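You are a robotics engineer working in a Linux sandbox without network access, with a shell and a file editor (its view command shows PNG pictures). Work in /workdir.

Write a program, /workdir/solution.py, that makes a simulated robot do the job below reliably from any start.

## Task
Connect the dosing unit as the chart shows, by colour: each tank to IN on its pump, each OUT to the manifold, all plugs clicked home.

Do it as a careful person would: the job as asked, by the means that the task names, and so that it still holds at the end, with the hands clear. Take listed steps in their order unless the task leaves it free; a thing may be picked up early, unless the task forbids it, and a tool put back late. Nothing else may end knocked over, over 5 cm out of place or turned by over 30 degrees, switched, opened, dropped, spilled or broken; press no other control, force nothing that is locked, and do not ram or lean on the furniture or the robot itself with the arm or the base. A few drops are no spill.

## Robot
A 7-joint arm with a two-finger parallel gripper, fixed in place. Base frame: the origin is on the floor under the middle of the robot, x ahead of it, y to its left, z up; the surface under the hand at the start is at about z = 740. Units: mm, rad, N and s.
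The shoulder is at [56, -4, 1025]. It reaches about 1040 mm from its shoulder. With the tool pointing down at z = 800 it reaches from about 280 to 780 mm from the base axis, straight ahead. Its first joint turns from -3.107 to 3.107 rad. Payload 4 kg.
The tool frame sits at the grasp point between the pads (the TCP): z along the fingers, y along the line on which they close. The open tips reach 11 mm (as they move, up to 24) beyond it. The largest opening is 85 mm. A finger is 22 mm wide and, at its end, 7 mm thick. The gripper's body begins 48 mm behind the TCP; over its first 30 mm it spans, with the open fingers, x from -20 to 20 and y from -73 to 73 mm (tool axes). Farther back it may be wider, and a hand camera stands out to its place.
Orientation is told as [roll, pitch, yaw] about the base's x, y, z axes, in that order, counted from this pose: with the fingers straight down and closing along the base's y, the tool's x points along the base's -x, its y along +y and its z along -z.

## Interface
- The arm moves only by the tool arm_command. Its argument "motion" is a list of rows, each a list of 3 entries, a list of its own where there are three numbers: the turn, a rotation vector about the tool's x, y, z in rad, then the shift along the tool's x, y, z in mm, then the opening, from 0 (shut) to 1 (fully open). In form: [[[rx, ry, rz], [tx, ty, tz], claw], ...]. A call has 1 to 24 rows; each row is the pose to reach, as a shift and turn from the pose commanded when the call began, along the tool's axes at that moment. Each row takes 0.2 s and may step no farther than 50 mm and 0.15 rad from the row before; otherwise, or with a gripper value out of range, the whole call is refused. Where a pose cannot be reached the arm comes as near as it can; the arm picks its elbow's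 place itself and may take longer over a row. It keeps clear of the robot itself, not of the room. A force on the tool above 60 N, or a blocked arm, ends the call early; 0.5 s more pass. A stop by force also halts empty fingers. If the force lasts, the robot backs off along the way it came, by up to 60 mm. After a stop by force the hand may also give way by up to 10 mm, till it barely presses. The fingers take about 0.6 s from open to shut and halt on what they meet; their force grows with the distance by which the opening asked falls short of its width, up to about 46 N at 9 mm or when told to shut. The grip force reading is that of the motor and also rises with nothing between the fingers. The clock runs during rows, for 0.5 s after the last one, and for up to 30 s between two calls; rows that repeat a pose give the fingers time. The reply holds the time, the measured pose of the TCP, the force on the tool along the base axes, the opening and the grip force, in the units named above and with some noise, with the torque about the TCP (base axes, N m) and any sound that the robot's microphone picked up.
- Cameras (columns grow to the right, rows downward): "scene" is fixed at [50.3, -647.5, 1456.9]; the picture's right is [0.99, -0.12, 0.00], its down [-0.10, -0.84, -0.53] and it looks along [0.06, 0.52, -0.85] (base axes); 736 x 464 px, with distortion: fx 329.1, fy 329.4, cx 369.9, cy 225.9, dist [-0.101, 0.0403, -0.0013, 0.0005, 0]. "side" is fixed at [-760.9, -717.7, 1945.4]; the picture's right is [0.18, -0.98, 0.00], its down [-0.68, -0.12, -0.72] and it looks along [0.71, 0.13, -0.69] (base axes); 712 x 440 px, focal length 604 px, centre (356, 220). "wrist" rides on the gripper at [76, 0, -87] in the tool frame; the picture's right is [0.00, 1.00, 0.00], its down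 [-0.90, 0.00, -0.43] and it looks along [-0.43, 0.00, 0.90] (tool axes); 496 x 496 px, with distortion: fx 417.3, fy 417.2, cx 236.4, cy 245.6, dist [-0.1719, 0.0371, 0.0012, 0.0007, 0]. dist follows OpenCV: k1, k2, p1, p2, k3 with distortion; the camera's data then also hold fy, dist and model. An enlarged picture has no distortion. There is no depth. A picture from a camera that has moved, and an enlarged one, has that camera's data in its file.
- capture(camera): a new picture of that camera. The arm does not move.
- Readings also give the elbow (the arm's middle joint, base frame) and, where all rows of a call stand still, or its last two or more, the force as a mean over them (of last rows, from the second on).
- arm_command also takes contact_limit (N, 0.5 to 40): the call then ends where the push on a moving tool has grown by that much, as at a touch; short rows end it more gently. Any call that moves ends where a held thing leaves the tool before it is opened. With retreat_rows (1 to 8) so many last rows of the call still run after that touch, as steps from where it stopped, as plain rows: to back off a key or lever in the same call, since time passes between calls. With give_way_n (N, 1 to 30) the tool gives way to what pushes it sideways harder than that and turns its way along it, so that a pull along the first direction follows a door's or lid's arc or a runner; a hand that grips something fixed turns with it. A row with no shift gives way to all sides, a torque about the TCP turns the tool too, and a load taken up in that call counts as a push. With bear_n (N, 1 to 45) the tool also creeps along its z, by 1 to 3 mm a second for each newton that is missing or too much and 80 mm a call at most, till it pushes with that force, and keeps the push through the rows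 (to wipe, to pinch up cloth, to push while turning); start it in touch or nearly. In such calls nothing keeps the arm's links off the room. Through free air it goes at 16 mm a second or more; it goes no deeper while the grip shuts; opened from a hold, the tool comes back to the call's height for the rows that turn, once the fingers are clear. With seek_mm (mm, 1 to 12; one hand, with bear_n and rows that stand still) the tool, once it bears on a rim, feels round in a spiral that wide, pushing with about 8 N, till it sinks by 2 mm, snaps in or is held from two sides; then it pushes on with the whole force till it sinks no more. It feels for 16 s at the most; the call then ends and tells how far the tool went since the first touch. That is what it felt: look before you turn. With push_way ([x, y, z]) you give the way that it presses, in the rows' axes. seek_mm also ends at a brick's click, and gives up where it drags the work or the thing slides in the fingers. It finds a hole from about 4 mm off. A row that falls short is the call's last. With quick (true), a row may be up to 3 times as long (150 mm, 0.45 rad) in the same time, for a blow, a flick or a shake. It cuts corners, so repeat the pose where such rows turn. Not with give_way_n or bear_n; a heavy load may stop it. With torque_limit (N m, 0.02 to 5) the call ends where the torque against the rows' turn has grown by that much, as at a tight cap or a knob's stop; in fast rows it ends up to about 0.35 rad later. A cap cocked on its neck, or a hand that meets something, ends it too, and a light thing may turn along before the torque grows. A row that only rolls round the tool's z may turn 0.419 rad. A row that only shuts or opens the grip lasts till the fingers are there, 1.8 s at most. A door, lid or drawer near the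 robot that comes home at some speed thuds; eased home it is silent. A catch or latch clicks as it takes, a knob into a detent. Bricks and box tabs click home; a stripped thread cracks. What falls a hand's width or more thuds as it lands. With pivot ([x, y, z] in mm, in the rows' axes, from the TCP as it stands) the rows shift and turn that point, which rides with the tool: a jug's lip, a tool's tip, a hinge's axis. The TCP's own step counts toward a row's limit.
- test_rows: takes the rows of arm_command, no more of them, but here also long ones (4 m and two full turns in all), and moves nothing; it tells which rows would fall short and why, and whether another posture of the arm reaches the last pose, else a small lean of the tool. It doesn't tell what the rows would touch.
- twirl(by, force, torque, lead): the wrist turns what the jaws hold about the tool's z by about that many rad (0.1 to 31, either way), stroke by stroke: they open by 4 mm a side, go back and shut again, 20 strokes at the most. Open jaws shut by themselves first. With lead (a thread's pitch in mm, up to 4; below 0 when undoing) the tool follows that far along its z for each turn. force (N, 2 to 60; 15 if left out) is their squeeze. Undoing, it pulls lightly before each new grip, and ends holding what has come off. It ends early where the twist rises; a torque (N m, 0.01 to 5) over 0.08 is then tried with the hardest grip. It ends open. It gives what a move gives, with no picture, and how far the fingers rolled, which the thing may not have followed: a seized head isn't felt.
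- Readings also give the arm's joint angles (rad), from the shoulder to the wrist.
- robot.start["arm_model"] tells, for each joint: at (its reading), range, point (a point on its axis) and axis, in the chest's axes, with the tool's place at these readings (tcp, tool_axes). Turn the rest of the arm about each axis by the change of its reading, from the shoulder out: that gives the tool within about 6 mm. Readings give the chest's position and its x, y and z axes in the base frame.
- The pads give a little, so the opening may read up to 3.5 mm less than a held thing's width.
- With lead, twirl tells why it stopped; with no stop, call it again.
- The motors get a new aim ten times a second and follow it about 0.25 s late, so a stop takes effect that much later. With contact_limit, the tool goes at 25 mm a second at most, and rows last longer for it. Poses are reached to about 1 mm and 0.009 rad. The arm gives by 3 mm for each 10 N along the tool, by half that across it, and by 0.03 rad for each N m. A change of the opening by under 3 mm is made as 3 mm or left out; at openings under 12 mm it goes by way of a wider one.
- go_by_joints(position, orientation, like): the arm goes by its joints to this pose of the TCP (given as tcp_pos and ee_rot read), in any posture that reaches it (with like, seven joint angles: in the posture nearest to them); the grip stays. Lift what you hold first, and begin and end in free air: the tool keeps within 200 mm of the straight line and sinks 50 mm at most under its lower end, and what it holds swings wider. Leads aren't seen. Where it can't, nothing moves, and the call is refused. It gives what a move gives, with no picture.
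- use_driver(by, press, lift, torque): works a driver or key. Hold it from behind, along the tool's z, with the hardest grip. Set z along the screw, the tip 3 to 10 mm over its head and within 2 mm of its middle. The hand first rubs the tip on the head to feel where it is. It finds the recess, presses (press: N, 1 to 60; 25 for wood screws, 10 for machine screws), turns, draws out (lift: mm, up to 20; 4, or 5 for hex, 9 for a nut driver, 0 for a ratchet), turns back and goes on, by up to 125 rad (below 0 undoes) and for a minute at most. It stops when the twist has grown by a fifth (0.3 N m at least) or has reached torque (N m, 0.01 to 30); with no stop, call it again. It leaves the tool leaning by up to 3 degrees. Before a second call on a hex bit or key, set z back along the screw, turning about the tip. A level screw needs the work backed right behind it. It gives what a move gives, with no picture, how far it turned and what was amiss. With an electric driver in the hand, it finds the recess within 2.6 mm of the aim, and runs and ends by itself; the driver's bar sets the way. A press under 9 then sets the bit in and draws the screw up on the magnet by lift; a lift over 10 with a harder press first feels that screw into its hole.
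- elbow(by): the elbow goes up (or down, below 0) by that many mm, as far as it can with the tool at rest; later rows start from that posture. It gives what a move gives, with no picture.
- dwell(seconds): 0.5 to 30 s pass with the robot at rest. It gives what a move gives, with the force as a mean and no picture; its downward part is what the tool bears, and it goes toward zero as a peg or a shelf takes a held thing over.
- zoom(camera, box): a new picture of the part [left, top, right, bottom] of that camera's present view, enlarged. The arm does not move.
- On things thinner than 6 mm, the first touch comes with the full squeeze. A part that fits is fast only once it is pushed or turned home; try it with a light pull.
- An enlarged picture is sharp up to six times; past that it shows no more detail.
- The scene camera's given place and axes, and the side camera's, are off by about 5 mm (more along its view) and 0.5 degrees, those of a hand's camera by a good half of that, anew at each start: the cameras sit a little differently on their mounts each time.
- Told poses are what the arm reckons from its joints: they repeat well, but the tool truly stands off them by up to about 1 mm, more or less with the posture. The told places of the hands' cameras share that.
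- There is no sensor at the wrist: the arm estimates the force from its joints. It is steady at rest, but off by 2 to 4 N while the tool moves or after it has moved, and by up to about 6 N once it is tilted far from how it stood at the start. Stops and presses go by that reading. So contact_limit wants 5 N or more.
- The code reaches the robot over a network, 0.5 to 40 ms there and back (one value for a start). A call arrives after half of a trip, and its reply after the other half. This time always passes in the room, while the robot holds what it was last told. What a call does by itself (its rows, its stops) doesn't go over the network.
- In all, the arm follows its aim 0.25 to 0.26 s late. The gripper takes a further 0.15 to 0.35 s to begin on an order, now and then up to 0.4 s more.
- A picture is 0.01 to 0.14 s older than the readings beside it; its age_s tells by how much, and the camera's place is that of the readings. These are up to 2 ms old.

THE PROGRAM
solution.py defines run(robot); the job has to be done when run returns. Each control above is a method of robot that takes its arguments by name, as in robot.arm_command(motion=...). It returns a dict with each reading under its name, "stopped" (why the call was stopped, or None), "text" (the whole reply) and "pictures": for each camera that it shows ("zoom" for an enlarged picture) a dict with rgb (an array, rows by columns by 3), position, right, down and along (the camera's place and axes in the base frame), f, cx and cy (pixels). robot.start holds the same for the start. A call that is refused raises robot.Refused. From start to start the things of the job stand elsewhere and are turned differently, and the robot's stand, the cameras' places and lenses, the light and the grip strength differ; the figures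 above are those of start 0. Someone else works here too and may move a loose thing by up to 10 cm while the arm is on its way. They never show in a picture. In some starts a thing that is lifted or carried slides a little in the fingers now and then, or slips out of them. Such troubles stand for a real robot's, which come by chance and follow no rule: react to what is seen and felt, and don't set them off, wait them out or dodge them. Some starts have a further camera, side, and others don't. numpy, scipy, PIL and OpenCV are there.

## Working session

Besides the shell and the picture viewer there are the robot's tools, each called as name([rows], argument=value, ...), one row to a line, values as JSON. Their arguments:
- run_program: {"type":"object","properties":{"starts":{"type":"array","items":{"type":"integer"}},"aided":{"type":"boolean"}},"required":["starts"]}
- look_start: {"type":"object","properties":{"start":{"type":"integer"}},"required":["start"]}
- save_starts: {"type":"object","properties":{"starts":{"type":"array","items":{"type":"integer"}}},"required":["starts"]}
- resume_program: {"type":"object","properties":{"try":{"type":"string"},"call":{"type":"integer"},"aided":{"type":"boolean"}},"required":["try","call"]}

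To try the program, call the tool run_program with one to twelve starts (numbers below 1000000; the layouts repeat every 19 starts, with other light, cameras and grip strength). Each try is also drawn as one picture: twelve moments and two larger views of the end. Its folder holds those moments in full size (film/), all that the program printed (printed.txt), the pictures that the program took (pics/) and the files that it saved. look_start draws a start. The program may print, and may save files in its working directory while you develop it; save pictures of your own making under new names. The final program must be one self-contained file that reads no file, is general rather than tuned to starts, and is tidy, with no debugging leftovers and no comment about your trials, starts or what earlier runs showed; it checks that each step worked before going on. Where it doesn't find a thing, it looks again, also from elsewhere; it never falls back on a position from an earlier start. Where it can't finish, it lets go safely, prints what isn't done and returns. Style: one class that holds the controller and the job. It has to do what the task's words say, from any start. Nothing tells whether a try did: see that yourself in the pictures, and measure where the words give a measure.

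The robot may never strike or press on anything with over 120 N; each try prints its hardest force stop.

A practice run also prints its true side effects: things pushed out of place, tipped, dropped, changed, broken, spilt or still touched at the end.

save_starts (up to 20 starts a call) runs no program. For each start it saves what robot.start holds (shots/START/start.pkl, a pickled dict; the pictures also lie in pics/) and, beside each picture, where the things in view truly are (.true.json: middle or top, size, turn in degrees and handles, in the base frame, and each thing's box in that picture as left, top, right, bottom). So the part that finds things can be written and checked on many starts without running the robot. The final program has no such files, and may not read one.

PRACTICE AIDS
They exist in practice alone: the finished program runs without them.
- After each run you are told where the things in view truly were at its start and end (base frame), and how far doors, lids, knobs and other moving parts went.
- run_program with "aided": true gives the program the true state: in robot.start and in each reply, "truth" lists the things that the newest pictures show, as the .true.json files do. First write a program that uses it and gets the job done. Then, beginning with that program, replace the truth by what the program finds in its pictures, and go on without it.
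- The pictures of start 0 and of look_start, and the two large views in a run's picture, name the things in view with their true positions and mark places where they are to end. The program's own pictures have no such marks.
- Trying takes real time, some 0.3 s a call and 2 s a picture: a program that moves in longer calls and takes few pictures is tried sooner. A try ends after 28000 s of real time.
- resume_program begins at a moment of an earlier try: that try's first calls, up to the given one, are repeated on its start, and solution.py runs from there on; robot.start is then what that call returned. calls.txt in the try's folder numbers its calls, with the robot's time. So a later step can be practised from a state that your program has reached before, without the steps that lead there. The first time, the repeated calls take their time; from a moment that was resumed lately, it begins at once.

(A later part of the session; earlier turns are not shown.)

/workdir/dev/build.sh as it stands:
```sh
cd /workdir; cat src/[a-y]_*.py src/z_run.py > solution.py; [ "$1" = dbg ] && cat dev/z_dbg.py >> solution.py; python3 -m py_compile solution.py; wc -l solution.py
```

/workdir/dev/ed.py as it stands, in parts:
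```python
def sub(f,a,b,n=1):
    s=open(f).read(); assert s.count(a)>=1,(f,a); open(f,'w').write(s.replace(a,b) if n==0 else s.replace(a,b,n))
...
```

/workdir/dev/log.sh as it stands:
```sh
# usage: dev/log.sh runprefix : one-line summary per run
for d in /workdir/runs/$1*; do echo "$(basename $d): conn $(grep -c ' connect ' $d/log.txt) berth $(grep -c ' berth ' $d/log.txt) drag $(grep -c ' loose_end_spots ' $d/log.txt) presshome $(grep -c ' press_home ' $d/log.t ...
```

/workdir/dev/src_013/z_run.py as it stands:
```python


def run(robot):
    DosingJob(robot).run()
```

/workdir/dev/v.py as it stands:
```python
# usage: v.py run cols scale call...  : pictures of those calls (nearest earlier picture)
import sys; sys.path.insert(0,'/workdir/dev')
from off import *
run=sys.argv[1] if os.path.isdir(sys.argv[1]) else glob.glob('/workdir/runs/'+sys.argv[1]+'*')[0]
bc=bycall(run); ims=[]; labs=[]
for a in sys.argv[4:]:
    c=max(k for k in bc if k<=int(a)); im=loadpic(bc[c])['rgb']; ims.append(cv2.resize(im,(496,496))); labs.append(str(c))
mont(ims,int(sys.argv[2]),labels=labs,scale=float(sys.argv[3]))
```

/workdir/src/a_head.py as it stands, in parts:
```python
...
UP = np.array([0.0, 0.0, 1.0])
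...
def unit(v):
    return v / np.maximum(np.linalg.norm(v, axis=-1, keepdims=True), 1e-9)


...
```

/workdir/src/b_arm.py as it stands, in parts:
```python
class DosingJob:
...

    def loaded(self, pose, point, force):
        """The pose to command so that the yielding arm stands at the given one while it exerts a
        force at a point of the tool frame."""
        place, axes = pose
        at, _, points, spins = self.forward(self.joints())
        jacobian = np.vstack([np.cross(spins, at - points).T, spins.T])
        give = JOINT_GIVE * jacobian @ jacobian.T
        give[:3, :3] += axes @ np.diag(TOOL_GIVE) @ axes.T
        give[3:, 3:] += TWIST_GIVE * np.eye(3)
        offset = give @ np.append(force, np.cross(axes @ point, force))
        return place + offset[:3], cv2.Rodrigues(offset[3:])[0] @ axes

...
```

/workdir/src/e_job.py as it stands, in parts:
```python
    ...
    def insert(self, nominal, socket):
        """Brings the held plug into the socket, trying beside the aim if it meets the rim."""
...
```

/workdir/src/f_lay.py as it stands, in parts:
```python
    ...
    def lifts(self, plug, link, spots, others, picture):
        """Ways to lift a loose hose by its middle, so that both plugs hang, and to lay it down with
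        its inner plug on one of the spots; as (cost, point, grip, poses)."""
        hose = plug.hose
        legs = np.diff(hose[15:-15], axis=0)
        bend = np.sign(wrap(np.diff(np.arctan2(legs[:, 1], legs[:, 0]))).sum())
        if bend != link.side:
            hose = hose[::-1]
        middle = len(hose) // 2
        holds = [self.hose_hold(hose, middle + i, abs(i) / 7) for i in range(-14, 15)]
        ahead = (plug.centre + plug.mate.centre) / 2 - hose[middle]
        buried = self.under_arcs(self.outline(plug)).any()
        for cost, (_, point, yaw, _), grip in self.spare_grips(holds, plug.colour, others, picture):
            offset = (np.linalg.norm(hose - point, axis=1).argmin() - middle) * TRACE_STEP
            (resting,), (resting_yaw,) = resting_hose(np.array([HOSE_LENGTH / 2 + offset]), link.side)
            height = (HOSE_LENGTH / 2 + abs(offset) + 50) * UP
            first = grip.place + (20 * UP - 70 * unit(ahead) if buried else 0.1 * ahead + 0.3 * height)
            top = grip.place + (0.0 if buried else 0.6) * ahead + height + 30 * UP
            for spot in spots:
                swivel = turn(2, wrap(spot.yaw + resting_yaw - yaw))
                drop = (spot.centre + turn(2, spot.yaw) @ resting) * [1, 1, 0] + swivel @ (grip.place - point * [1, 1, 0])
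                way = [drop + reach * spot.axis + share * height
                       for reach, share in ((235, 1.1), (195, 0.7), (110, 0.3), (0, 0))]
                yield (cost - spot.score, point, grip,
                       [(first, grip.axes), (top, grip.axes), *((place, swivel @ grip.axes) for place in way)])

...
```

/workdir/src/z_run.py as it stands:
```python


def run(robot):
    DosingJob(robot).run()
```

View /workdir/dev/v.png

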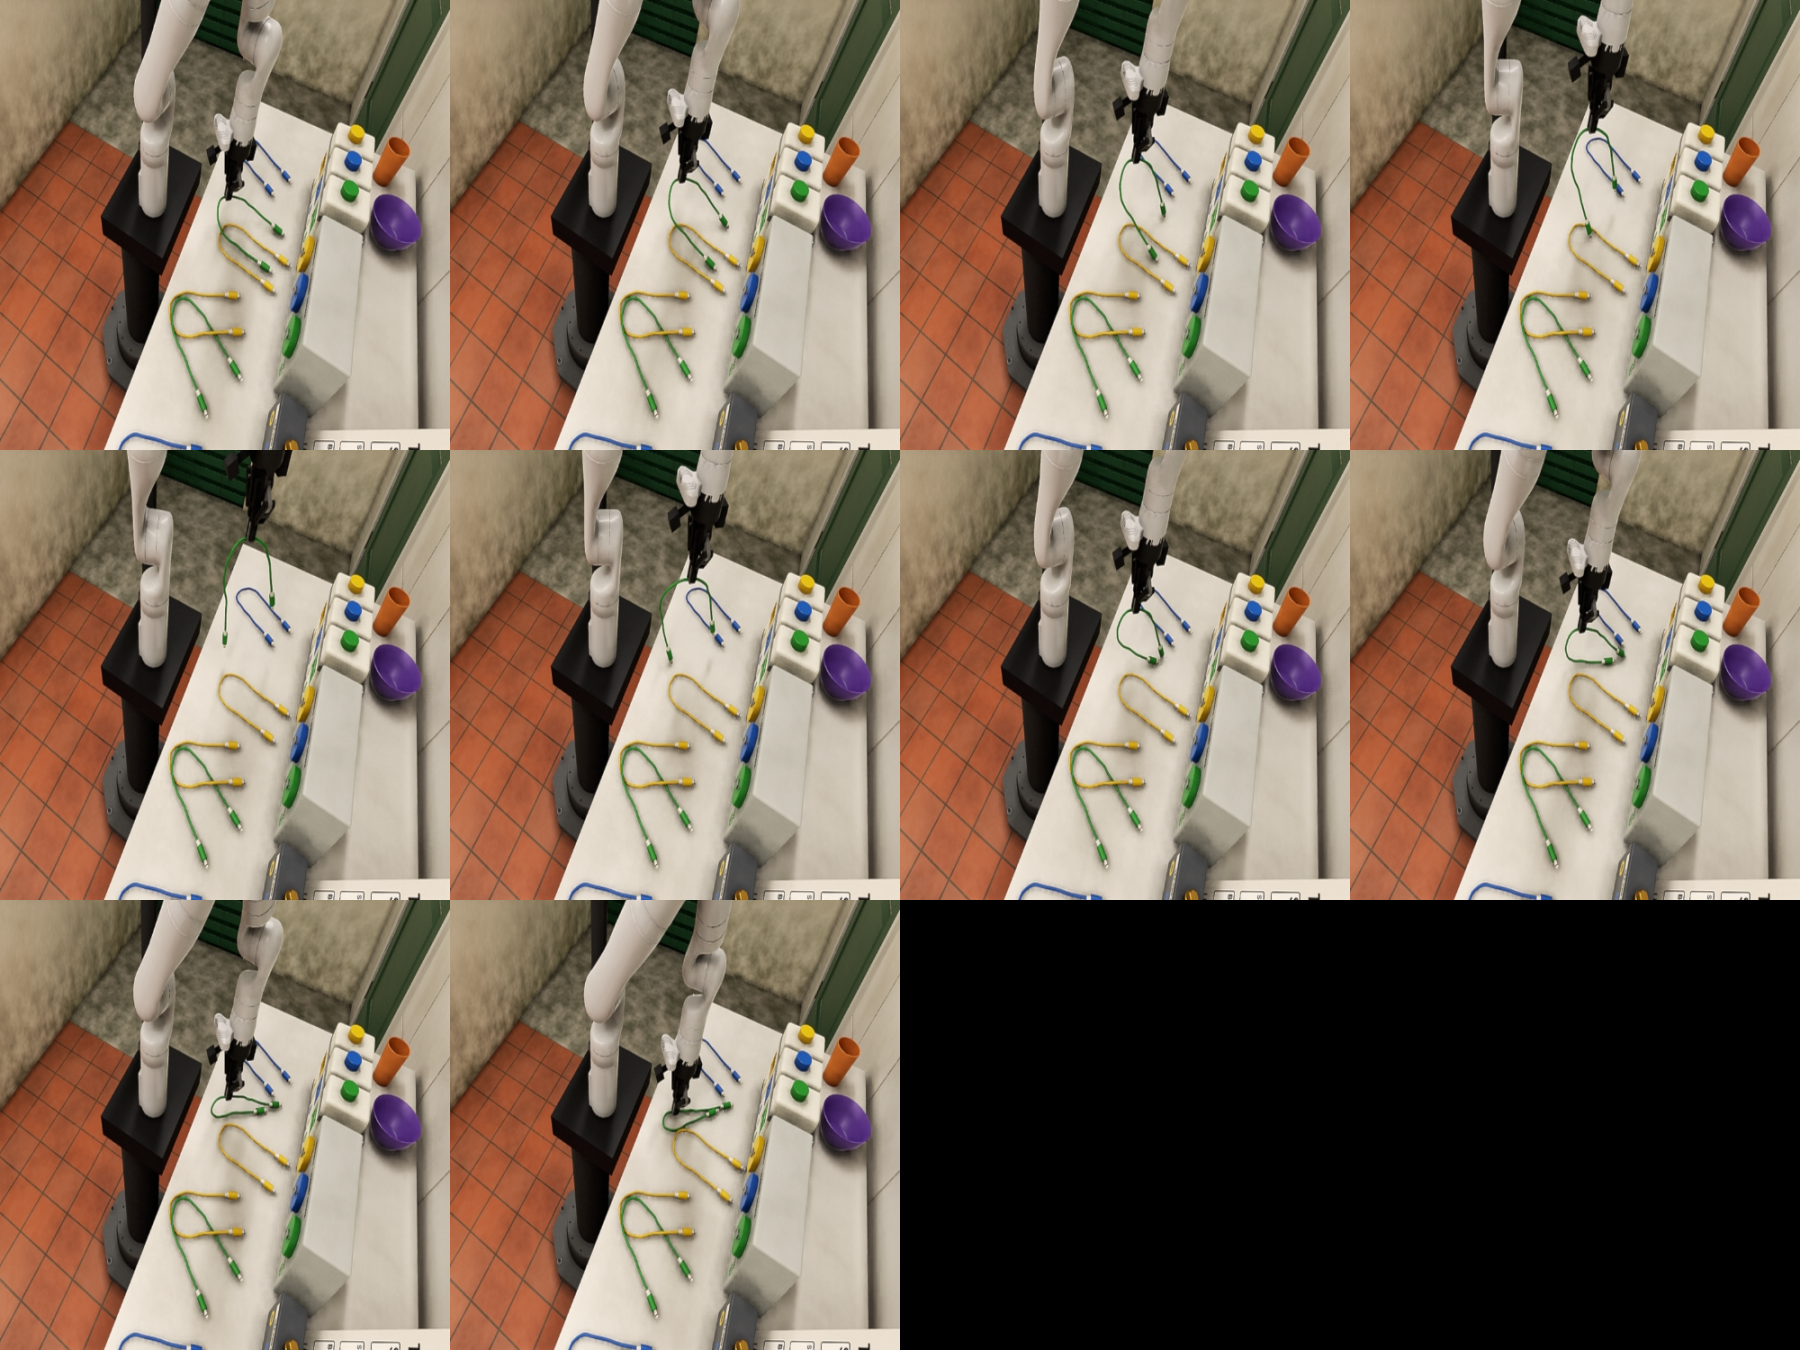

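```bash
cd /workdir; cat dev/ed.py; python3 - <<'EOF'
import sys; sys.path.insert(0,'/workdir/dev')
from ed import *
sub(B,'''    def loaded(self, pose, point, force):''','''    def stretched(self, place, axes):
        """The pose, with the fingers leaning away from the shoulder as far as the arm's reach demands."""
        hinge = unit(np.cross(place - self.shoulder, UP))
        for lean in np.arange(0.0, 1.1, 0.05):
            leaning = cv2.Rodrigues(lean * hinge)[0] @ axes
            if np.linalg.norm(place - self.lengths[2] * leaning[:, 2] - self.shoulder) < self.lengths[:2].sum() - 35:
                break
        return place, leaning

    def loaded(self, pose, point, force):''')
sub(F,'''                       [(first, grip.axes), (top, grip.axes), *((place, swivel @ grip.axes) for place in way)])''',
'''                       [(first, grip.axes), self.stretched(top, grip.axes),
                        *(self.stretched(place, swivel @ grip.axes) for place in way), (drop, swivel @ grip.axes)])''')
sub(F,'''((235, 1.1), (195, 0.7), (110, 0.3), (0, 0))]''','''((215, 1.1), (185, 0.7), (105, 0.3))]''')
EOF
timeout 550 python3 dev/t8.py runs/013_start49 runs/013_start57 runs/013_start46
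```

```text
def sub(f,a,b,n=1):
    s=open(f).read(); assert s.count(a)>=1,(f,a); open(f,'w').write(s.replace(a,b) if n==0 else s.replace(a,b,n))
def between(f,a,b,new):
    s=open(f).read(); i=s.index(a); j=s.index(b,i) if b else len(s); open(f,'w').write(s[:i]+new+s[j:])
A,B,C,D,E_,H=['/workdir/'+f for f in('src/a_head.py','src/b_arm.py','src/c_unit.py','src/d_see.py','src/e_job.py','dev/z_dbg.py')]
F,G='/workdir/src/f_lay.py','/workdir/src/g_job.py'
runs/013_start49 base [495. 560.] facing -0 1
   y [222. 111.] yellow IN spot [-143.  105.] {'ok': 79, 'pose[6]': 1}
   y [516. 163.] yellow OUT spot [563. 110.] {'pose[3]': 64, 'ok': 16}
   g [372. 105.] green IN spot [223.  60.] {'ok': 69, 'fit[5]': 2, 'pose[6]': 4, 'pose[3]': 5}
runs/013_start57 base [295. 661.] facing -45 2
   b [167. 227.] blue IN spot [ 25. 105.] {'ok': 61, 'pose[2]': 19}
   y [272. 193.] yellow IN spot [-143.  105.] {'ok': 80}
   y [421. 124.] yellow OUT spot [463.  60.] {'ok': 73, 'pose[2]': 7}
   g [580. 117.] green OUT spot [859. 105.] {'ok': 80}
   g [298.  41.] green IN spot [253. 100.] {'ok': 80}
runs/013_start46 base [296. 561.] facing 0 1
   y [406. 160.] yellow OUT spot [523.  80.] {'ok': 58, 'pose[6]': 22}
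   y [330.  68.] yellow IN spot [-143.  105.] {'ok': 80}
```

```bash
cd /workdir; sh dev/build.sh dbg; nproc
```

```text
1804 solution.py
2
```

run_program(starts=[58,59,60,61,62,63])

```text
start 58: the program ran to its end; ended at 1833 s after 787 calls; force stops 0; side effects: none; picture: runs/015_start58/film.png
truly, at the start (base frame, mm): blue hose middle [252.0, 224.0, 744.0]; blue hose plug middle [361.0, 294.0, 748.0], turned -78.0 degrees; blue hose plug middle [380.0, 207.0, 748.0], turned -77.0 degrees; yellow hose middle [340.0, 40.0, 744.0]; yellow hose plug middle [463.0, 70.0, 748.0], turned -97.0 degrees; yellow hose plug middle [458.0, -19.0, 748.0], turned -98.0 degrees; green hose middle [319.0, -72.0, 744.0]; green hose plug middle [457.0, -83.0, 748.0], turned -114.0 degrees; green hose plug middle [382.0, -195.0, 748.0], turned -133.0 degrees; yellow hose middle [360.0, -162.0, 747.0]; yellow hose plug middle [489.0, -128.0, 748.0], turned -95.0 degrees; yellow hose plug middle [473.0, -225.0, 749.0], turned -97.0 degrees; green hose middle [343.0, -251.0, 745.0]; green hose plug middle [463.0, -280.0, 748.0], turned -124.0 degrees; green hose plug middle [438.0, -340.0, 748.0], turned -115.0 degrees; blue hose middle [366.0, -521.0, 744.0]
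truly, at the end (base frame, mm): blue hose middle [428.0, -106.0, 761.0]; blue hose plug middle [537.0, -84.0, 749.0], turned 126.0 degrees; blue hose plug middle [548.0, -76.0, 785.0], turned 90.0 degrees; yellow hose middle [329.0, 405.0, 744.0]; yellow hose plug middle [405.0, 512.0, 748.0], turned -53.0 degrees; yellow hose plug middle [445.0, 447.0, 748.0], turned -49.0 degrees; green hose middle [450.0, -36.0, 770.0]; green hose plug middle [548.0, 115.0, 785.0], turned -89.0 degrees; green hose plug middle [548.0, -171.0, 784.0], turned -89.0 degrees; yellow hose middle [446.0, -170.0, 775.0]; yellow hose plug middle [548.0, -30.0, 785.0], turned -88.0 degrees; yellow hose plug middle [548.0, -309.0, 785.0], turned -91.0 degrees; green hose middle [313.0, -580.0, 744.0]; green hose plug middle [440.0, -616.0, 748.0], turned -131.0 degrees; green hose plug middle [360.0, -713.0, 748.0], turned -140.0 degrees; blue hose middle [322.0, -382.0, 744.0]
END t1833 cpu 162 filled 5 home 5

start 59: the program ran to its end; ended at 1602 s after 879 calls; force stops 0; side effects: none; picture: runs/015_start59/film.png
truly, at the start (base frame, mm): blue hose middle [16.0, 446.0, 743.0]; blue hose plug middle [96.0, 549.0, 748.0], turned -58.0 degrees; blue hose plug middle [143.0, 472.0, 748.0], turned -58.0 degrees; yellow hose middle [200.0, 354.0, 744.0]; yellow hose plug middle [254.0, 472.0, 748.0], turned -45.0 degrees; yellow hose plug middle [318.0, 408.0, 748.0], turned -45.0 degrees; green hose middle [199.0, 442.0, 746.0]; green hose plug middle [273.0, 553.0, 748.0], turned -58.0 degrees; green hose plug middle [321.0, 476.0, 748.0], turned -58.0 degrees; yellow hose middle [331.0, 317.0, 744.0]; yellow hose plug middle [435.0, 395.0, 748.0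], turned -74.0 degrees; yellow hose plug middle [461.0, 308.0, 748.0], turned -74.0 degrees; green hose middle [432.0, 204.0, 746.0]; green hose plug middle [528.0, 301.0, 748.0], turned -63.0 degrees; green hose plug middle [565.0, 192.0, 749.0], turned -75.0 degrees; blue hose middle [525.0, 161.0, 744.0]
truly, at the end (base frame, mm): blue hose middle [271.0, 502.0, 771.0]; blue hose plug middle [242.0, 672.0, 785.0], turned -43.0 degrees; blue hose plug middle [441.0, 475.0, 785.0], turned -46.0 degrees; yellow hose middle [205.0, 568.0, 775.0]; yellow hose plug middle [179.0, 737.0, 785.0], turned -45.0 degrees; yellow hose plug middle [374.0, 541.0, 785.0], turned -46.0 degrees; green hose middle [340.0, 439.0, 763.0]; green hose plug middle [306.0, 610.0, 785.0], turned -44.0 degrees; green hose plug middle [508.0, 409.0, 785.0], turned -46.0 degrees; yellow hose middle [436.0, 339.0, 766.0]; yellow hose plug middle [409.0, 508.0, 785.0], turned -44.0 degrees; yellow hose plug middle [606.0, 310.0, 785.0], turned -47.0 degrees; green hose middle [533.0, 223.0, 765.0]; green hose plug middle [541.0, 374.0, 785.0], turned -44.0 degrees; green hose plug middle [684.0, 232.0, 785.0], turned -45.0 degrees; blue hose middle [483.0, 281.0, 766.0]
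END t1602 cpu 135 filled 12 home 12

start 60: the program ran to its end; ended at 1422 s after 780 calls; force stops 0; side effects: none; picture: runs/015_start60/film.png
truly, at the start (base frame, mm): blue hose middle [282.0, 283.0, 743.0]; blue hose plug middle [399.0, 340.0, 748.0], turned -84.0 degrees; blue hose plug middle [408.0, 251.0, 748.0], turned -84.0 degrees; yellow hose middle [388.0, 166.0, 744.0]; yellow hose plug middle [508.0, 216.0, 748.0], turned -88.0 degrees; yellow hose plug middle [512.0, 126.0, 748.0], turned -88.0 degrees; green hose middle [361.0, 125.0, 746.0]; green hose plug middle [484.0, 162.0, 748.0], turned -93.0 degrees; green hose plug middle [482.0, 79.0, 748.0], turned -91.0 degrees; yellow hose middle [419.0, 29.0, 744.0]; yellow hose plug middle [556.0, 26.0, 748.0], turned -122.0 degrees; yellow hose plug middle [509.0, -50.0, 748.0], turned -122.0 degrees; green hose middle [376.0, -187.0, 744.0]; green hose plug middle [475.0, -103.0, 748.0], turned -70.0 degrees; green hose plug middle [506.0, -187.0, 748.0], turned -70.0 degrees; blue hose middle [390.0, -313.0, 744.0]
truly, at the end (base frame, mm): blue hose middle [498.0, 213.0, 769.0]; blue hose plug middle [597.0, 354.0, 785.0], turned -88.0 degrees; blue hose plug middle [598.0, 74.0, 785.0], turned -91.0 degrees; yellow hose middle [497.0, 307.0, 770.0]; yellow hose plug middle [598.0, 445.0, 785.0], turned -90.0 degrees; yellow hose plug middle [598.0, 168.0, 785.0], turned -91.0 degrees; green hose middle [500.0, 123.0, 763.0]; green hose plug middle [598.0, 265.0, 785.0], turned -89.0 degrees; green hose plug middle [598.0, -20.0, 785.0], turned -91.0 degrees; yellow hose middle [500.0, -26.0, 766.0]; yellow hose plug middle [598.0, 120.0, 785.0],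 turned -89.0 degrees; yellow hose plug middle [598.0, -160.0, 785.0], turned -91.0 degrees; green hose middle [485.0, -169.0, 765.0]; green hose plug middle [597.0, -68.0, 785.0], turned -89.0 degrees; green hose plug middle [598.0, -270.0, 785.0], turned -90.0 degrees; blue hose middle [491.0, -93.0, 765.0]
END t1422 cpu 97 filled 12 home 12

start 61: the program ran to its end; ended at 2815 s after 1047 calls; force stops 0; side effects: none; picture: runs/015_start61/film.png
truly, at the start (base frame, mm): blue hose middle [93.0, 304.0, 739.0]; blue hose plug middle [141.0, 426.0, 748.0], turned -40.0 degrees; blue hose plug middle [197.0, 372.0, 749.0], turned -36.0 degrees; yellow hose middle [184.0, 380.0, 744.0]; yellow hose plug middle [253.0, 490.0, 748.0], turned -52.0 degrees; yellow hose plug middle [309.0, 419.0, 748.0], turned -53.0 degrees; green hose middle [283.0, 317.0, 744.0]; green hose plug middle [377.0, 393.0, 748.0], turned -73.0 degrees; green hose plug middle [412.0, 337.0, 748.0], turned -64.0 degrees; yellow hose middle [424.0, 146.0, 744.0]; yellow hose plug middle [444.0, 274.0, 748.0], turned -29.0 degrees; yellow hose plug middle [523.0, 230.0, 748.0], turned -29.0 degrees; green hose middle [543.0, 48.0, 744.0]; green hose plug middle [553.0, 178.0, 748.0], turned -24.0 degrees; green hose plug middle [635.0, 140.0, 748.0], turned -24.0 degrees; blue hose middle [634.0, -36.0, 744.0]
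truly, at the end (base frame, mm): blue hose middle [343.0, 433.0, 771.0]; blue hose plug middle [313.0, 603.0, 785.0], turned -45.0 degrees; blue hose plug middle [512.0, 404.0, 785.0], turned -45.0 degrees; yellow hose middle [-27.0, 627.0, 744.0]; yellow hose plug middle [-153.0, 727.0, 742.0], turned 28.0 degrees; yellow hose plug middle [83.0, 748.0, 748.0], turned -23.0 degrees; green hose middle [409.0, 370.0, 764.0]; green hose plug middle [377.0, 539.0, 785.0], turned -44.0 degrees; green hose plug middle [578.0, 338.0, 785.0], turned -46.0 degrees; yellow hose middle [507.0, 267.0, 767.0]; yellow hose plug middle [479.0, 437.0, 785.0], turned -43.0 degrees; yellow hose plug middle [677.0, 239.0, 785.0], turned -46.0 degrees; green hose middle [737.0, -129.0, 744.0]; green hose plug middle [808.0, -4.0, 748.0], turned -55.0 degrees; green hose plug middle [885.0, -168.0, 748.0], turned -87.0 degrees; blue hose middle [634.0, -36.0, 744.0]
END t2815 cpu 383 filled 6 home 6

start 62: the program ran to its end; ended at 1994 s after 955 calls; force stops 0; side effects: none; picture: runs/015_start62/film.png
truly, at the start (base frame, mm): blue hose middle [9.0, 618.0, 744.0]; blue hose plug middle [97.0, 714.0, 748.0], turned -63.0 degrees; blue hose plug middle [138.0, 634.0, 748.0], turned -63.0 degrees; yellow hose middle [127.0, 491.0, 744.0]; yellow hose plug middle [188.0, 606.0, 748.0], turned -49.0 degrees; yellow hose plug middle [248.0, 538.0, 748.0], turned -49.0 degrees; green hose middle [237.0, 420.0, 746.0]; green hose plug middle [315.0, 528.0, 748.0], turned -54.0 degrees; green hose plug middle [362.0, 449.0, 748.0], turned -56.0 degrees; yellow hose middle [292.0, 386.0, 744.0]; yellow hose plug middle [349.0, 508.0, 748.0], turned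 -43.0 degrees; yellow hose plug middle [405.0, 440.0, 748.0], turned -42.0 degrees; green hose middle [406.0, 274.0, 744.0]; green hose plug middle [498.0, 366.0, 748.0], turned -65.0 degrees; green hose plug middle [536.0, 284.0, 748.0], turned -65.0 degrees; blue hose middle [538.0, 100.0, 744.0]
truly, at the end (base frame, mm): blue hose middle [235.0, 539.0, 776.0]; blue hose plug middle [207.0, 709.0, 785.0], turned -45.0 degrees; blue hose plug middle [406.0, 510.0, 785.0], turned -46.0 degrees; yellow hose middle [-149.0, 726.0, 744.0]; yellow hose plug middle [-249.0, 836.0, 743.0], turned 22.0 degrees; yellow hose plug middle [-82.0, 852.0, 748.0], turned -5.0 degrees; green hose middle [303.0, 475.0, 764.0]; green hose plug middle [271.0, 645.0, 785.0], turned -44.0 degrees; green hose plug middle [472.0, 444.0, 785.0], turned -46.0 degrees; yellow hose middle [400.0, 373.0, 768.0]; yellow hose plug middle [373.0, 543.0, 785.0], turned -43.0 degrees; yellow hose plug middle [570.0, 345.0, 785.0], turned -47.0 degrees; green hose middle [617.0, -2.0, 744.0]; green hose plug middle [697.0, 110.0, 748.0], turned -61.0 degrees; green hose plug middle [762.0, -35.0, 748.0], turned -85.0 degrees; blue hose middle [448.0, 316.0, 769.0]
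END t1994 cpu 247 filled 8 home 8

start 63: the program ran to its end; ended at 2226 s after 1101 calls; force stops 0; side effects: none; picture: runs/015_start63/film.png
truly, at the start (base frame, mm): blue hose middle [120.0, 406.0, 745.0]; blue hose plug middle [171.0, 524.0, 748.0], turned -43.0 degrees; blue hose plug middle [229.0, 473.0, 749.0], turned -38.0 degrees; yellow hose middle [207.0, 477.0, 744.0]; yellow hose plug middle [240.0, 602.0, 748.0], turned -35.0 degrees; yellow hose plug middle [314.0, 551.0, 748.0], turned -35.0 degrees; green hose middle [338.0, 202.0, 746.0]; green hose plug middle [373.0, 324.0, 748.0], turned -33.0 degrees; green hose plug middle [421.0, 294.0, 748.0], turned -23.0 degrees; yellow hose middle [397.0, 224.0, 744.0]; yellow hose plug middle [452.0, 348.0, 748.0], turned -44.0 degrees; yellow hose plug middle [521.0, 266.0, 748.0], turned -48.0 degrees; green hose middle [493.0, 100.0, 744.0]; green hose plug middle [546.0, 219.0, 748.0], turned -44.0 degrees; green hose plug middle [610.0, 156.0, 748.0], turned -44.0 degrees; blue hose middle [532.0, -64.0, 743.0]
truly, at the end (base frame, mm): blue hose middle [307.0, 468.0, 769.0]; blue hose plug middle [278.0, 638.0, 785.0], turned -44.0 degrees; blue hose plug middle [477.0, 440.0, 785.0], turned -46.0 degrees; yellow hose middle [238.0, 536.0, 771.0]; yellow hose plug middle [214.0, 702.0, 785.0], turned -45.0 degrees; yellow hose plug middle [410.0, 506.0, 785.0], turned -46.0 degrees; green hose middle [372.0, 405.0, 763.0]; green hose plug middle [342.0, 575.0, 785.0], turned -44.0 degrees; green hose plug middle [542.0, 372.0, 785.0], turned -47.0 degrees; yellow hose middle [471.0, 302.0, 765.0]; yellow hose plug middle [443.0, 471.0, 785.0], turned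 -43.0 degrees; yellow hose plug middle [641.0, 275.0, 785.0], turned -47.0 degrees; green hose middle [568.0, 188.0, 766.0]; green hose plug middle [577.0, 340.0, 785.0], turned -44.0 degrees; green hose plug middle [719.0, 196.0, 785.0], turned -45.0 degrees; blue hose middle [519.0, 246.0, 766.0]
END t2226 cpu 230 filled 12 home 12
```

```bash
cd /workdir; sh dev/log.sh 015; cat > dev/l.sh <<'EOF'
# usage: dev/l.sh RUN  : condensed log
grep -vE ' (2view|held|push:|gap) | grip\[|    err' /workdir/runs/$1*/log.txt | cut -c1-${2:-190}
EOF
sh dev/l.sh 015_start58
```

```text
015_start58: conn 5 berth 10 drag 7 presshome 0 trouble 9 pop 0 END t1833 cpu 162 filled 5 home 5 
015_start59: conn 12 berth 7 drag 1 presshome 0 trouble 0 pop 0 END t1602 cpu 135 filled 12 home 12 
015_start60: conn 12 berth 5 drag 0 presshome 0 trouble 0 pop 0 END t1422 cpu 97 filled 12 home 12 
015_start61: conn 6 berth 15 drag 0 presshome 0 trouble 10 pop 0 END t2815 cpu 383 filled 6 home 6 
015_start62: conn 8 berth 10 drag 2 presshome 0 trouble 9 pop 0 END t1994 cpu 247 filled 8 home 8 
015_start63: conn 12 berth 11 drag 1 presshome 0 trouble 2 pop 0 END t2226 cpu 230 filled 12 home 12 
#22 t30 calibrate 
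    #64 survey 5p: b1/199 b88/180 y223/97 y313/102 g376/102* y421/72* g487/177* y519/87* g572/96* g633/123* b748/84 b836/67
#65 t115 berth y[314, 102, 8]/-8°>223 s0.83 link yellow IN to y[-144, 105, 8]/35° s-0.01
    #102 survey 5p: y-215/156 y-150/115 b1/199 b88/180 g376/104* y422/72* g487/177* y519/86* g572/96* g633/122* b748/84 b836/67
#103 t223 berth g[488, 177, 8]/-44°>376 s0.85 link green IN to g[192, 70, 8]/45° s-0.35
Trying again: a plug is no longer where it was seen.
#106 t233 put_down 
    #120 survey 5p: y-215/155 y-150/115 b1/199 b88/180 g375/103* y421/72* g487/177* y519/87* g572/96* g633/122* b748/84 b836/67
#121 t276 berth b[748, 84, 8]/11°>836 s0.79 link blue OUT to b[690, 105, 8]/-24° s-0.17
    #159 survey 5p: y-215/155 y-150/115 b1/199 b88/180 g375/103* y421/72* g487/177* y519/87* g572/96* g632/123* b673/104 b786/159
#160 t404 berth g[488, 177, 8]/-42°>375 s0.89 link green IN to g[192, 70, 8]/45° s-0.35
    #197 survey 4p: y-215/156 y-150/115 b1/200 b88/180 g136/130 g148/114 y439/77* y521/87* g572/97* g633/123* b674/104 b786/159
#198 t524 berth g[572, 97, 8]/-32°>633 s0.76 link green OUT to g[868, 105, 8]/-24° s-0.33
    #235 survey 5p: y-215/156 y-150/115 b1/199 b88/180 g136/130 g148/114 y439/77 y568/87 b673/104 b786/159 g907/121 g1003/200
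#236 t634 berth y[440, 78, 8]/0°>568 s0.87 link yellow OUT to y[522, 80, 8]/-34° s-0.01
    #267 survey 4p: y-215/155 y-150/115 b1/199 b89/180 g136/130 g148/114 y558/117 y579/132 b681/105 b786/158 g907/120 g1003/199
#268 t745 berth y[559, 118, 8]/-17°>579 s0.77 link yellow OUT to y[522, 80, 8]/-34° s-0.01
    #299 survey 4p: y-215/155 y-150/115 b1/199 b88/180 g136/130 g148/114 y536/90 y600/144 b680/106 b786/159 g907/120 g1003/200
#300 t837 berth g[148, 115, 8]/66°>136 s0.82 link green IN to g[192, 70, 8]/45° s-0.35
Trying again: a plug is no longer where it was seen.
#303 t844 put_down 
    #314 survey 4p: y-215/156 y-150/115 b1/199 b88/180 g136/130 g148/114 y536/90 y600/144 b680/106 b786/158 g907/121 g1003/200
    cannot take: crowd 115 crossed 0 route True
#320 t895 berth g[149, 115, 8]/67°>136 s0.80 link green IN to g[192, 70, 8]/45° s-0.35
    #353 survey 4p: y-215/156 y-150/116 b1/199 b89/180 g185/86 g221/49 y536/90 y600/144 b681/106 b786/159 g907/120 g1003/200
#360 t986 connect g[220, 48, 8]/35°>185 s0.92 green IN
    #397 survey 1p: b0/199 b88/179 g309/95S
#401 t1052 connect g[310, 95, 8]/36°>S s0.94 green tank
    #450 survey 5p: y-215/155 y-150/115 b0/199 b88/179 y536/89 y600/144 b681/105 b787/158 g907/120 g1003/199
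#454 t1140 connect y[537, 89, 8]/-42°>600 s0.97 yellow OUT
    #494 survey 1p: y527/138S b680/106?
#498 t1215 connect y[527, 138, 8]/-60°>S s0.96 yellow manifold
   #514 REFUSED go_by_joints it found no way there; nothing moved from [447.2, -275.0, 845.7] [-1.267, 0.616, -0.744, 2.244, -1.03, -0.274, -1.744] to [ 458. -293.  845.] [-0.95, 0.54, -0.17
    #548 survey 4p: y-215/156 y-150/116 b1/199 b88/180 b680/105 b787/158 g907/121 g1003/200
    cannot take: crowd 0 crossed 0 route False
#552 t1321 berth b[89, 181, 8]/12°>1 s0.93 link blue IN to b[24, 105, 8]/35° s-0.01
    #586 survey 4p: y-216/155 y-151/115 b12/139 b43/89 b681/105 b787/158 g908/120 g1004/199
#594 t1413 connect b[43, 89, 8]/36°>12 s0.98 blue IN
    #639 survey 3p: y-149/115? b316/29S
    cannot take: crowd 76 crossed 50 route False
#643 t1505 loose_end_spots b[317, 30, 8]/53°>S s0.71 blue tank
    spots b[171, 150, 8]/75° s-2.04 b[141, 110, 8]/59° s-2.15
Trying again: a hose is caught or lost: stopped in row 5: the force on the tool changed by as much as was asked; the commanded pose now lies on the row's line, as far along as the tool got.
#653 t1537 put_down 
    #675 survey 6p: y-149/116? b376/33?
#676 t1588 loose_end blue IN to b[377, 33, 8]/135° s0.62
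    cannot take: crowd 97 crossed 0 route False
#679 t1592 loose_end_spots b[376, 32, 8]/127°>S s0.58 blue tank
    spots b[141, 110, 8]/59° s-2.22 b[171, 150, 8]/75° s-2.28
Trying again: found no way to move a hose.
#679 t1592 put_down 
    #696 survey 6p: b375/32?
#697 t1636 loose_end blue IN to b[376, 32, 8]/130° s0.60
    cannot take: crowd 97 crossed 0 route False
#700 t1639 loose_end_spots b[376, 32, 8]/128°>S s0.58 blue tank
    spots b[141, 110, 8]/59° s-2.22 b[171, 150, 8]/75° s-2.28
Trying again: found no way to move a hose.
#700 t1639 put_down 
    #717 survey 6p: b375/32?
#718 t1684 loose_end blue IN to b[376, 32, 8]/133° s0.63
    cannot take: crowd 99 crossed 0 route False
#721 t1688 loose_end_spots b[377, 32, 8]/127°>S s0.59 blue tank
    spots b[141, 110, 8]/59° s-2.22 b[171, 150, 8]/75° s-2.28
Trying again: found no way to move a hose.
#721 t1688 put_down 
    #738 survey 6p: b375/32?
#739 t1731 loose_end blue IN to b[376, 32, 8]/133° s0.63
    cannot take: crowd 99 crossed 0 route False
#742 t1735 loose_end_spots b[376, 32, 8]/127°>S s0.57 blue tank
    spots b[141, 110, 8]/59° s-2.22 b[171, 150, 8]/75° s-2.28
Trying again: found no way to move a hose.
#742 t1735 put_down 
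    #759 survey 6p: b375/32?
#760 t1778 loose_end blue IN to b[376, 32, 8]/133° s0.62
    cannot take: crowd 99 crossed 0 route False
#763 t1782 loose_end_spots b[376, 32, 8]/127°>S s0.58 blue tank
    spots b[141, 110, 8]/59° s-2.22 b[171, 150, 8]/75° s-2.28
Trying again: found no way to move a hose.
#763 t1782 put_down 
    #780 survey 6p: b376/31?
#781 t1826 loose_end blue IN to b[376, 32, 8]/129° s0.58
    cannot take: crowd 104 crossed 0 route False
#784 t1830 loose_end_spots b[377, 32, 8]/127°>S s0.58 blue tank
    spots b[141, 110, 8]/59° s-2.22 b[171, 150, 8]/75° s-2.28
Trying again: found no way to move a hose.
#784 t1830 put_down 
Not clicked home: yellow tank, yellow IN, blue tank, blue OUT, blue manifold, green OUT, green manifold.
END t1833 cpu 162 filled 5 home 5
```

```bash
cd /workdir; python3 dev/v.py 015_start58 3 1.0 190 260 586 639 642 678; sh dev/l.sh 015_start61 170 | cut -c1-170 | grep -v put_down
```

```text
#7 t7 calibrate 
    #49 survey 6p: b94/262 y127/136* b172/260 y217/147* g283/117 g347/131 y416/153 y503/129 g561/145 g646/113 b738/113 b827/123
#50 t91 berth y[218, 147, 8]/-7°>127 s0.91 link yellow IN to y[-143, 105, 8]/34° s-0.01
    #94 survey 7p: y-258/210 y-146/112 b77/271 b209/257 g283/118 g348/133 y416/154 y503/129 g561/145 g646/114 b738/112 b827/123
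#95 t206 berth b[210, 257, 8]/-5°>77 s0.96 link blue IN to b[25, 105, 8]/34° s-0.01
    #125 survey 4p: y-258/210 y-147/110 b-43/217 b24/110 g283/115 g347/132 y416/153 y504/129 g562/145 g646/113 b738/113 b827/123
#126 t283 berth g[562, 146, 8]/19°>646 s0.86 link green OUT to g[879, 105, 8]/-4° s-0.85
    #169 survey 7p: y-258/210 y-148/109 b-43/217 b24/110 g283/115 g348/132 y416/153 y503/129 b738/112 b827/123 g932/106?
#170 t417 berth g[348, 132, 8]/-17°>283 s0.87 link green IN to g[203, 80, 8]/34° s-0.18
Trying again: a plug is no longer where it was seen.
    #193 survey 7p: y-258/210 y-147/110 b-42/217 b24/110 g283/115 g347/133 y416/153 y503/129 b738/112 b827/123 g932/106?
#194 t501 berth y[417, 154, 8]/14°>503 s0.87 link yellow OUT to y[523, 80, 8]/-35° s-0.01
    #234 survey 7p: y-258/210 y-147/110 b-42/218 b24/110 g283/115 g348/131 y560/120 y579/133 b738/111 b827/124 g932/106?
#235 t645 berth g[348, 132, 8]/-18°>283 s0.89 link green IN to g[203, 80, 8]/34° s-0.18
    #277 survey 7p: y-258/210 y-147/110 b-43/218 b24/110 g167/99 g280/55 y559/120 y578/133 b738/113 b827/123 g932/106?
#278 t780 berth y[560, 120, 8]/-19°>578 s0.81 link yellow OUT to y[523, 80, 8]/-35° s-0.01
    #321 survey 7p: y-258/210 y-147/110 b-42/218 b25/110 g167/100 g280/56 y522/79 y533/97 b738/113 b827/123 g932/106?
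#322 t872 berth b[25, 111, 8]/42°>-42 s0.86 link blue IN to b[25, 105, 8]/34° s-0.01
    #362 survey 7p: y-258/210 y-147/110 b-70/191 b27/110 g167/100 g280/55 y522/79 y533/97 b738/112 b827/123 g932/106?
#363 t990 berth y[-148, 110, 8]/38°>-258 s0.88 link yellow IN to y[-153, 105, 8]/24° s-0.36
    #403 survey 7p: y-137/103? b-70/191 b27/109 g167/100 g280/56 y523/79 y533/97 b738/113 b827/124 g932/106?
#404 t1091 berth g[281, 56, 8]/8°>167 s0.83 link green IN to g[193, 80, 8]/34° s-0.01
Trying again: a plug is no longer where it was seen.
    #427 survey 7p: y-137/103? b-70/190 b27/109 g167/99 g280/56 y522/79 y533/97 b737/113 b827/123 g932/106?
#428 t1184 berth y[523, 80, 8]/-36°>533 s0.77 link yellow OUT to y[523, 80, 8]/-35° s-0.01
    #472 survey 7p: y-137/103? b-70/190 b27/109 g167/100 g280/56 y514/77 y534/88 b737/112 b827/124 g932/106?
#473 t1320 berth y[-138, 104, 8]/19° s0.85 link yellow IN to y[-173, 75, 8]/15° s-2.28
    #512 survey 7p: y-174/75? b-70/191 b27/109 g167/99 g280/56 y515/77 y535/88 b738/113 b827/123 g932/106?
#513 t1426 berth g[933, 106, 8]/-23° s0.78 link green OUT to g[869, 95, 8]/-15° s-4.39
    #552 survey 7p: y-174/75? b-70/191 b27/109 g167/99 g280/56 y515/77 y534/88 b738/113 b827/124 g869/94?
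#553 t1511 berth g[870, 95, 8]/-9° s0.80 link green OUT to g[879, 75, 8]/-4° s-5.26
Trying again: found no free way for the arm.
    #573 survey 7p: y-174/75? b-70/191 b27/110 g167/99 g280/56 y515/77 y534/88 b738/112 b827/123 g869/94?
#577 t1588 connect g[280, 55, 8]/9°>167 s0.89 green IN
    #615 survey 1p: b27/110? g266/109S
#619 t1661 connect g[267, 109, 8]/47°>S s0.95 green tank
    #673 survey 7p: y-174/75? b-70/191 b27/109 y515/76 y534/88 b738/112 b827/123 g869/94?
    cannot take: crowd 74 crossed 0 route True
#679 t1817 berth y[515, 77, 8]/-35°>534 s0.84 link yellow OUT to y[523, 80, 8]/-35° s-0.01
    #719 survey 7p: y-174/75? b-70/190 b27/109 y537/89 y596/143 b738/112 b827/124 g869/94?
#723 t1940 connect y[537, 89, 8]/-41°>596 s0.94 yellow OUT
    #758 survey 1p: y532/137S b738/113?
#762 t2010 connect y[532, 137, 8]/-59°>S s0.97 yellow manifold
    #816 survey 7p: y-174/75? b-70/191 b26/109 b738/112 b827/124 g869/94?
#820 t2147 connect b[26, 109, 8]/37°>-70 s0.99 blue IN
    #858 survey 1p: b170/128S
#862 t2211 connect b[170, 128, 8]/53°>S s0.99 blue tank
    #918 survey 7p: y-174/75? b738/112 b827/123 g869/93?
Trying again: found no free way for the arm.
    #939 survey 7p: y-174/75? b738/113 b827/123 g869/94?
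Trying again: found no free way for the arm.
    #960 survey 7p: y-174/75? b738/112 b827/123 g869/94?
Trying again: found no free way for the arm.
    #981 survey 7p: y-174/75? b738/112 b827/123 g869/94?
Trying again: found no free way for the arm.
    #1002 survey 7p: y-174/76? b738/113 b827/123 g869/94?
Trying again: found no free way for the arm.
    #1023 survey 7p: y-174/75? b738/113 b827/123 g869/94?
Trying again: found no free way for the arm.
    #1044 survey 7p: y-174/76? b738/112 b827/123 g869/94?
Trying again: found no free way for the arm.
Not clicked home: yellow tank, yellow IN, blue OUT, blue manifold, green OUT, green manifold.
END t2815 cpu 383 filled 6 home 6
```

View /workdir/dev/v.png

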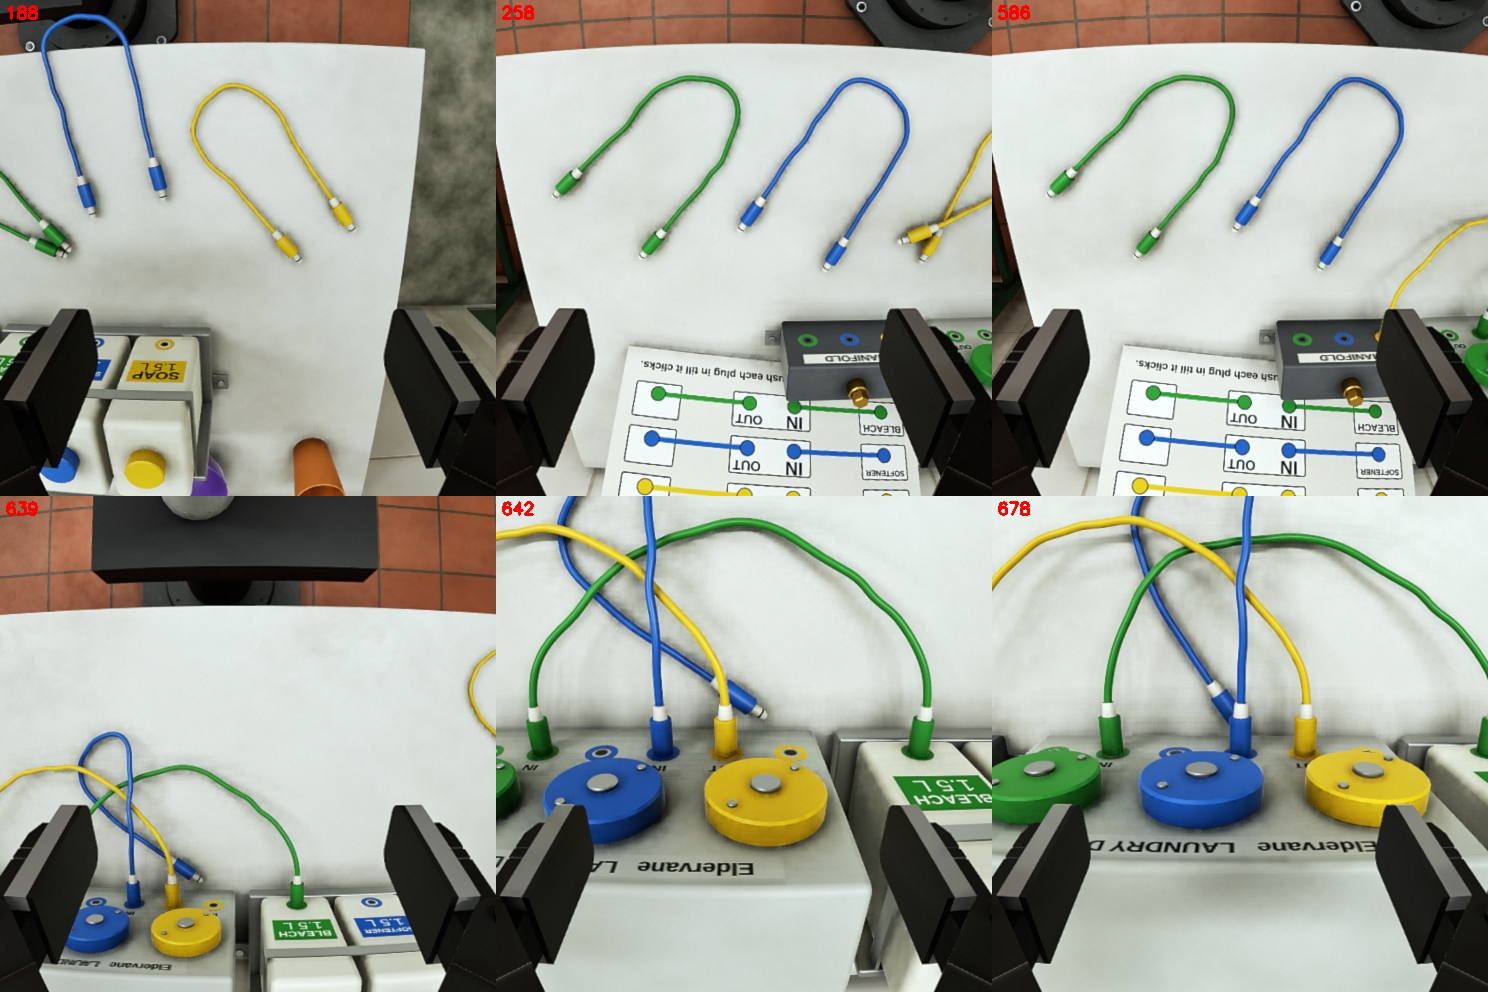

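```bash
cd /workdir; for s in 59 60 62 63; do echo == $s; grep -E 'connect .*>S|cannot|Trying|loose_end' runs/015_start$s/log.txt | cut -c1-100 | sed 's/^#[0-9]* t[0-9]* //' | uniq; done; grep -A12 '^#643' runs/015_start58/log.txt | cut -c1-200 | head -8; python3 dev/v.py 015_start58 3 0.8 551 554 589
```

```text
== 59
loose_end green IN to g[271, 114, 8]/47° s0.65
connect g[270, 113, 8]/48°>S s0.88 green tank
connect y[523, 117, 8]/-52°>S s0.94 yellow manifold
connect b[168, 134, 8]/54°>S s0.95 blue tank
connect b[626, 140, 8]/-59°>S s0.95 blue manifold
    cannot take: crowd 148 crossed 0 route True
loose_end_spots y[114, 110, 8]/42°>S s0.91 yellow tank
connect y[157, 75, 8]/-7°>S s0.94 yellow tank
connect g[672, 107, 8]/-40°>S s0.87 green manifold
== 60
connect g[304, 91, 8]/37°>S s0.95 green tank
connect y[536, 118, 8]/-63°>S s0.95 yellow manifold
connect b[184, 117, 8]/49°>S s0.97 blue tank
connect b[613, 114, 8]/-50°>S s0.97 blue manifold
connect y[101, 120, 8]/46°>S s0.97 yellow tank
connect g[687, 121, 8]/-44°>S s0.92 green manifold
== 62
Trying again: found no place to look from.
connect g[273, 106, 8]/44°>S s0.96 green tank
connect y[529, 137, 8]/-58°>S s0.96 yellow manifold
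    cannot take: crowd 128 crossed 0 route True
loose_end_spots b[203, 111, 8]/43°>S s0.99 blue tank
    cannot take: crowd 88 crossed 0 route True
loose_end_spots b[239, 101, 8]/-2°>S s0.99 blue tank
connect b[208, 163, 8]/29°>S s0.99 blue tank
connect b[634, 144, 8]/-60°>S s0.99 blue manifold
Trying again: found no place to look from.
== 63
Trying again: a plug is no longer where it was seen.
connect g[248, 124, 8]/54°>S s0.93 green tank
connect y[530, 143, 8]/-60°>S s0.94 yellow manifold
connect b[169, 136, 8]/54°>S s0.97 blue tank
connect b[584, 115, 8]/-46°>S s0.98 blue manifold
Trying again: a plug is no longer where it was seen.
    cannot take: crowd 0 crossed 100 route True
loose_end_spots y[94, 37, 8]/18°>S s0.00 yellow tank
connect y[90, 101, 8]/32°>S s0.92 yellow tank
connect g[730, 133, 8]/-57°>S s0.91 green manifold
#643 t1505 loose_end_spots b[317, 30, 8]/53°>S s0.71 blue tank
    spots b[171, 150, 8]/75° s-2.04 b[141, 110, 8]/59° s-2.15
    #651 grip[405, 93, 25] w6 lean0 dz -1.7 width 4.4
Trying again: a hose is caught or lost: stopped in row 5: the force on the tool changed by as much as was asked; the commanded pose now lies on the row's line, as far along as the tool got.
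#653 t1537 put_down 
    #675 survey 6p: y-149/116? b376/33?
#676 t1588 loose_end blue IN to b[377, 33, 8]/135° s0.62
    cannot take: crowd 97 crossed 0 route False
```

View /workdir/dev/v.png

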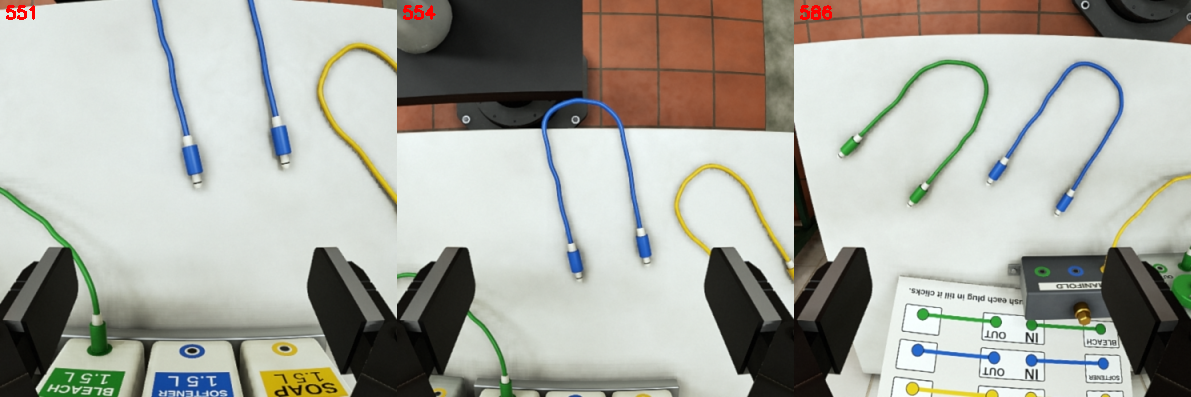

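```bash
cd /workdir; python3 dev/v.py 015_start58 3 0.8 575 580 593; sed -n '/^#552/,/^#594/p' runs/015_start58/log.txt | cut -c1-150; sh dev/l.sh 015_start62 150 | tail -32 | grep -v put_down | head -16
```

```text
#552 t1321 berth b[89, 181, 8]/12°>1 s0.93 link blue IN to b[24, 105, 8]/35° s-0.01
    #563 grip[124, 332, 27] w6 lean-20 dz -1.2 width 4.8
    #586 survey 4p: y-216/155 y-151/115 b12/139 b43/89 b681/105 b787/158 g908/120 g1004/199
#594 t1413 connect b[43, 89, 8]/36°>12 s0.98 blue IN
    cannot take: crowd 88 crossed 0 route True
#681 t1591 loose_end_spots b[239, 101, 8]/-2°>S s0.99 blue tank
    spots b[212, 170, 8]/29° s-0.84 b[182, 150, 8]/29° s-0.87
    #701 survey 1p: b208/164S
#705 t1627 connect b[208, 163, 8]/29°>S s0.99 blue tank
    #754 survey 6p: y-213/118? b658/97 b770/166 g859/91 g1007/147
#758 t1707 connect b[659, 97, 8]/-30°>770 s0.99 blue OUT
    #792 survey 1p: b633/144S
#796 t1765 connect b[634, 144, 8]/-60°>S s0.99 blue manifold
    #843 survey 6p: y-212/118? g859/91 g1006/147
Trying again: found no place to look from.
    #861 survey 6p: y-213/118? g859/91 g1007/147
Trying again: found no place to look from.
    #879 survey 6p: y-213/118? g859/91 g1007/147
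Trying again: found no place to look from.
    #897 survey 6p: y-213/118? g859/91 g1006/147
```

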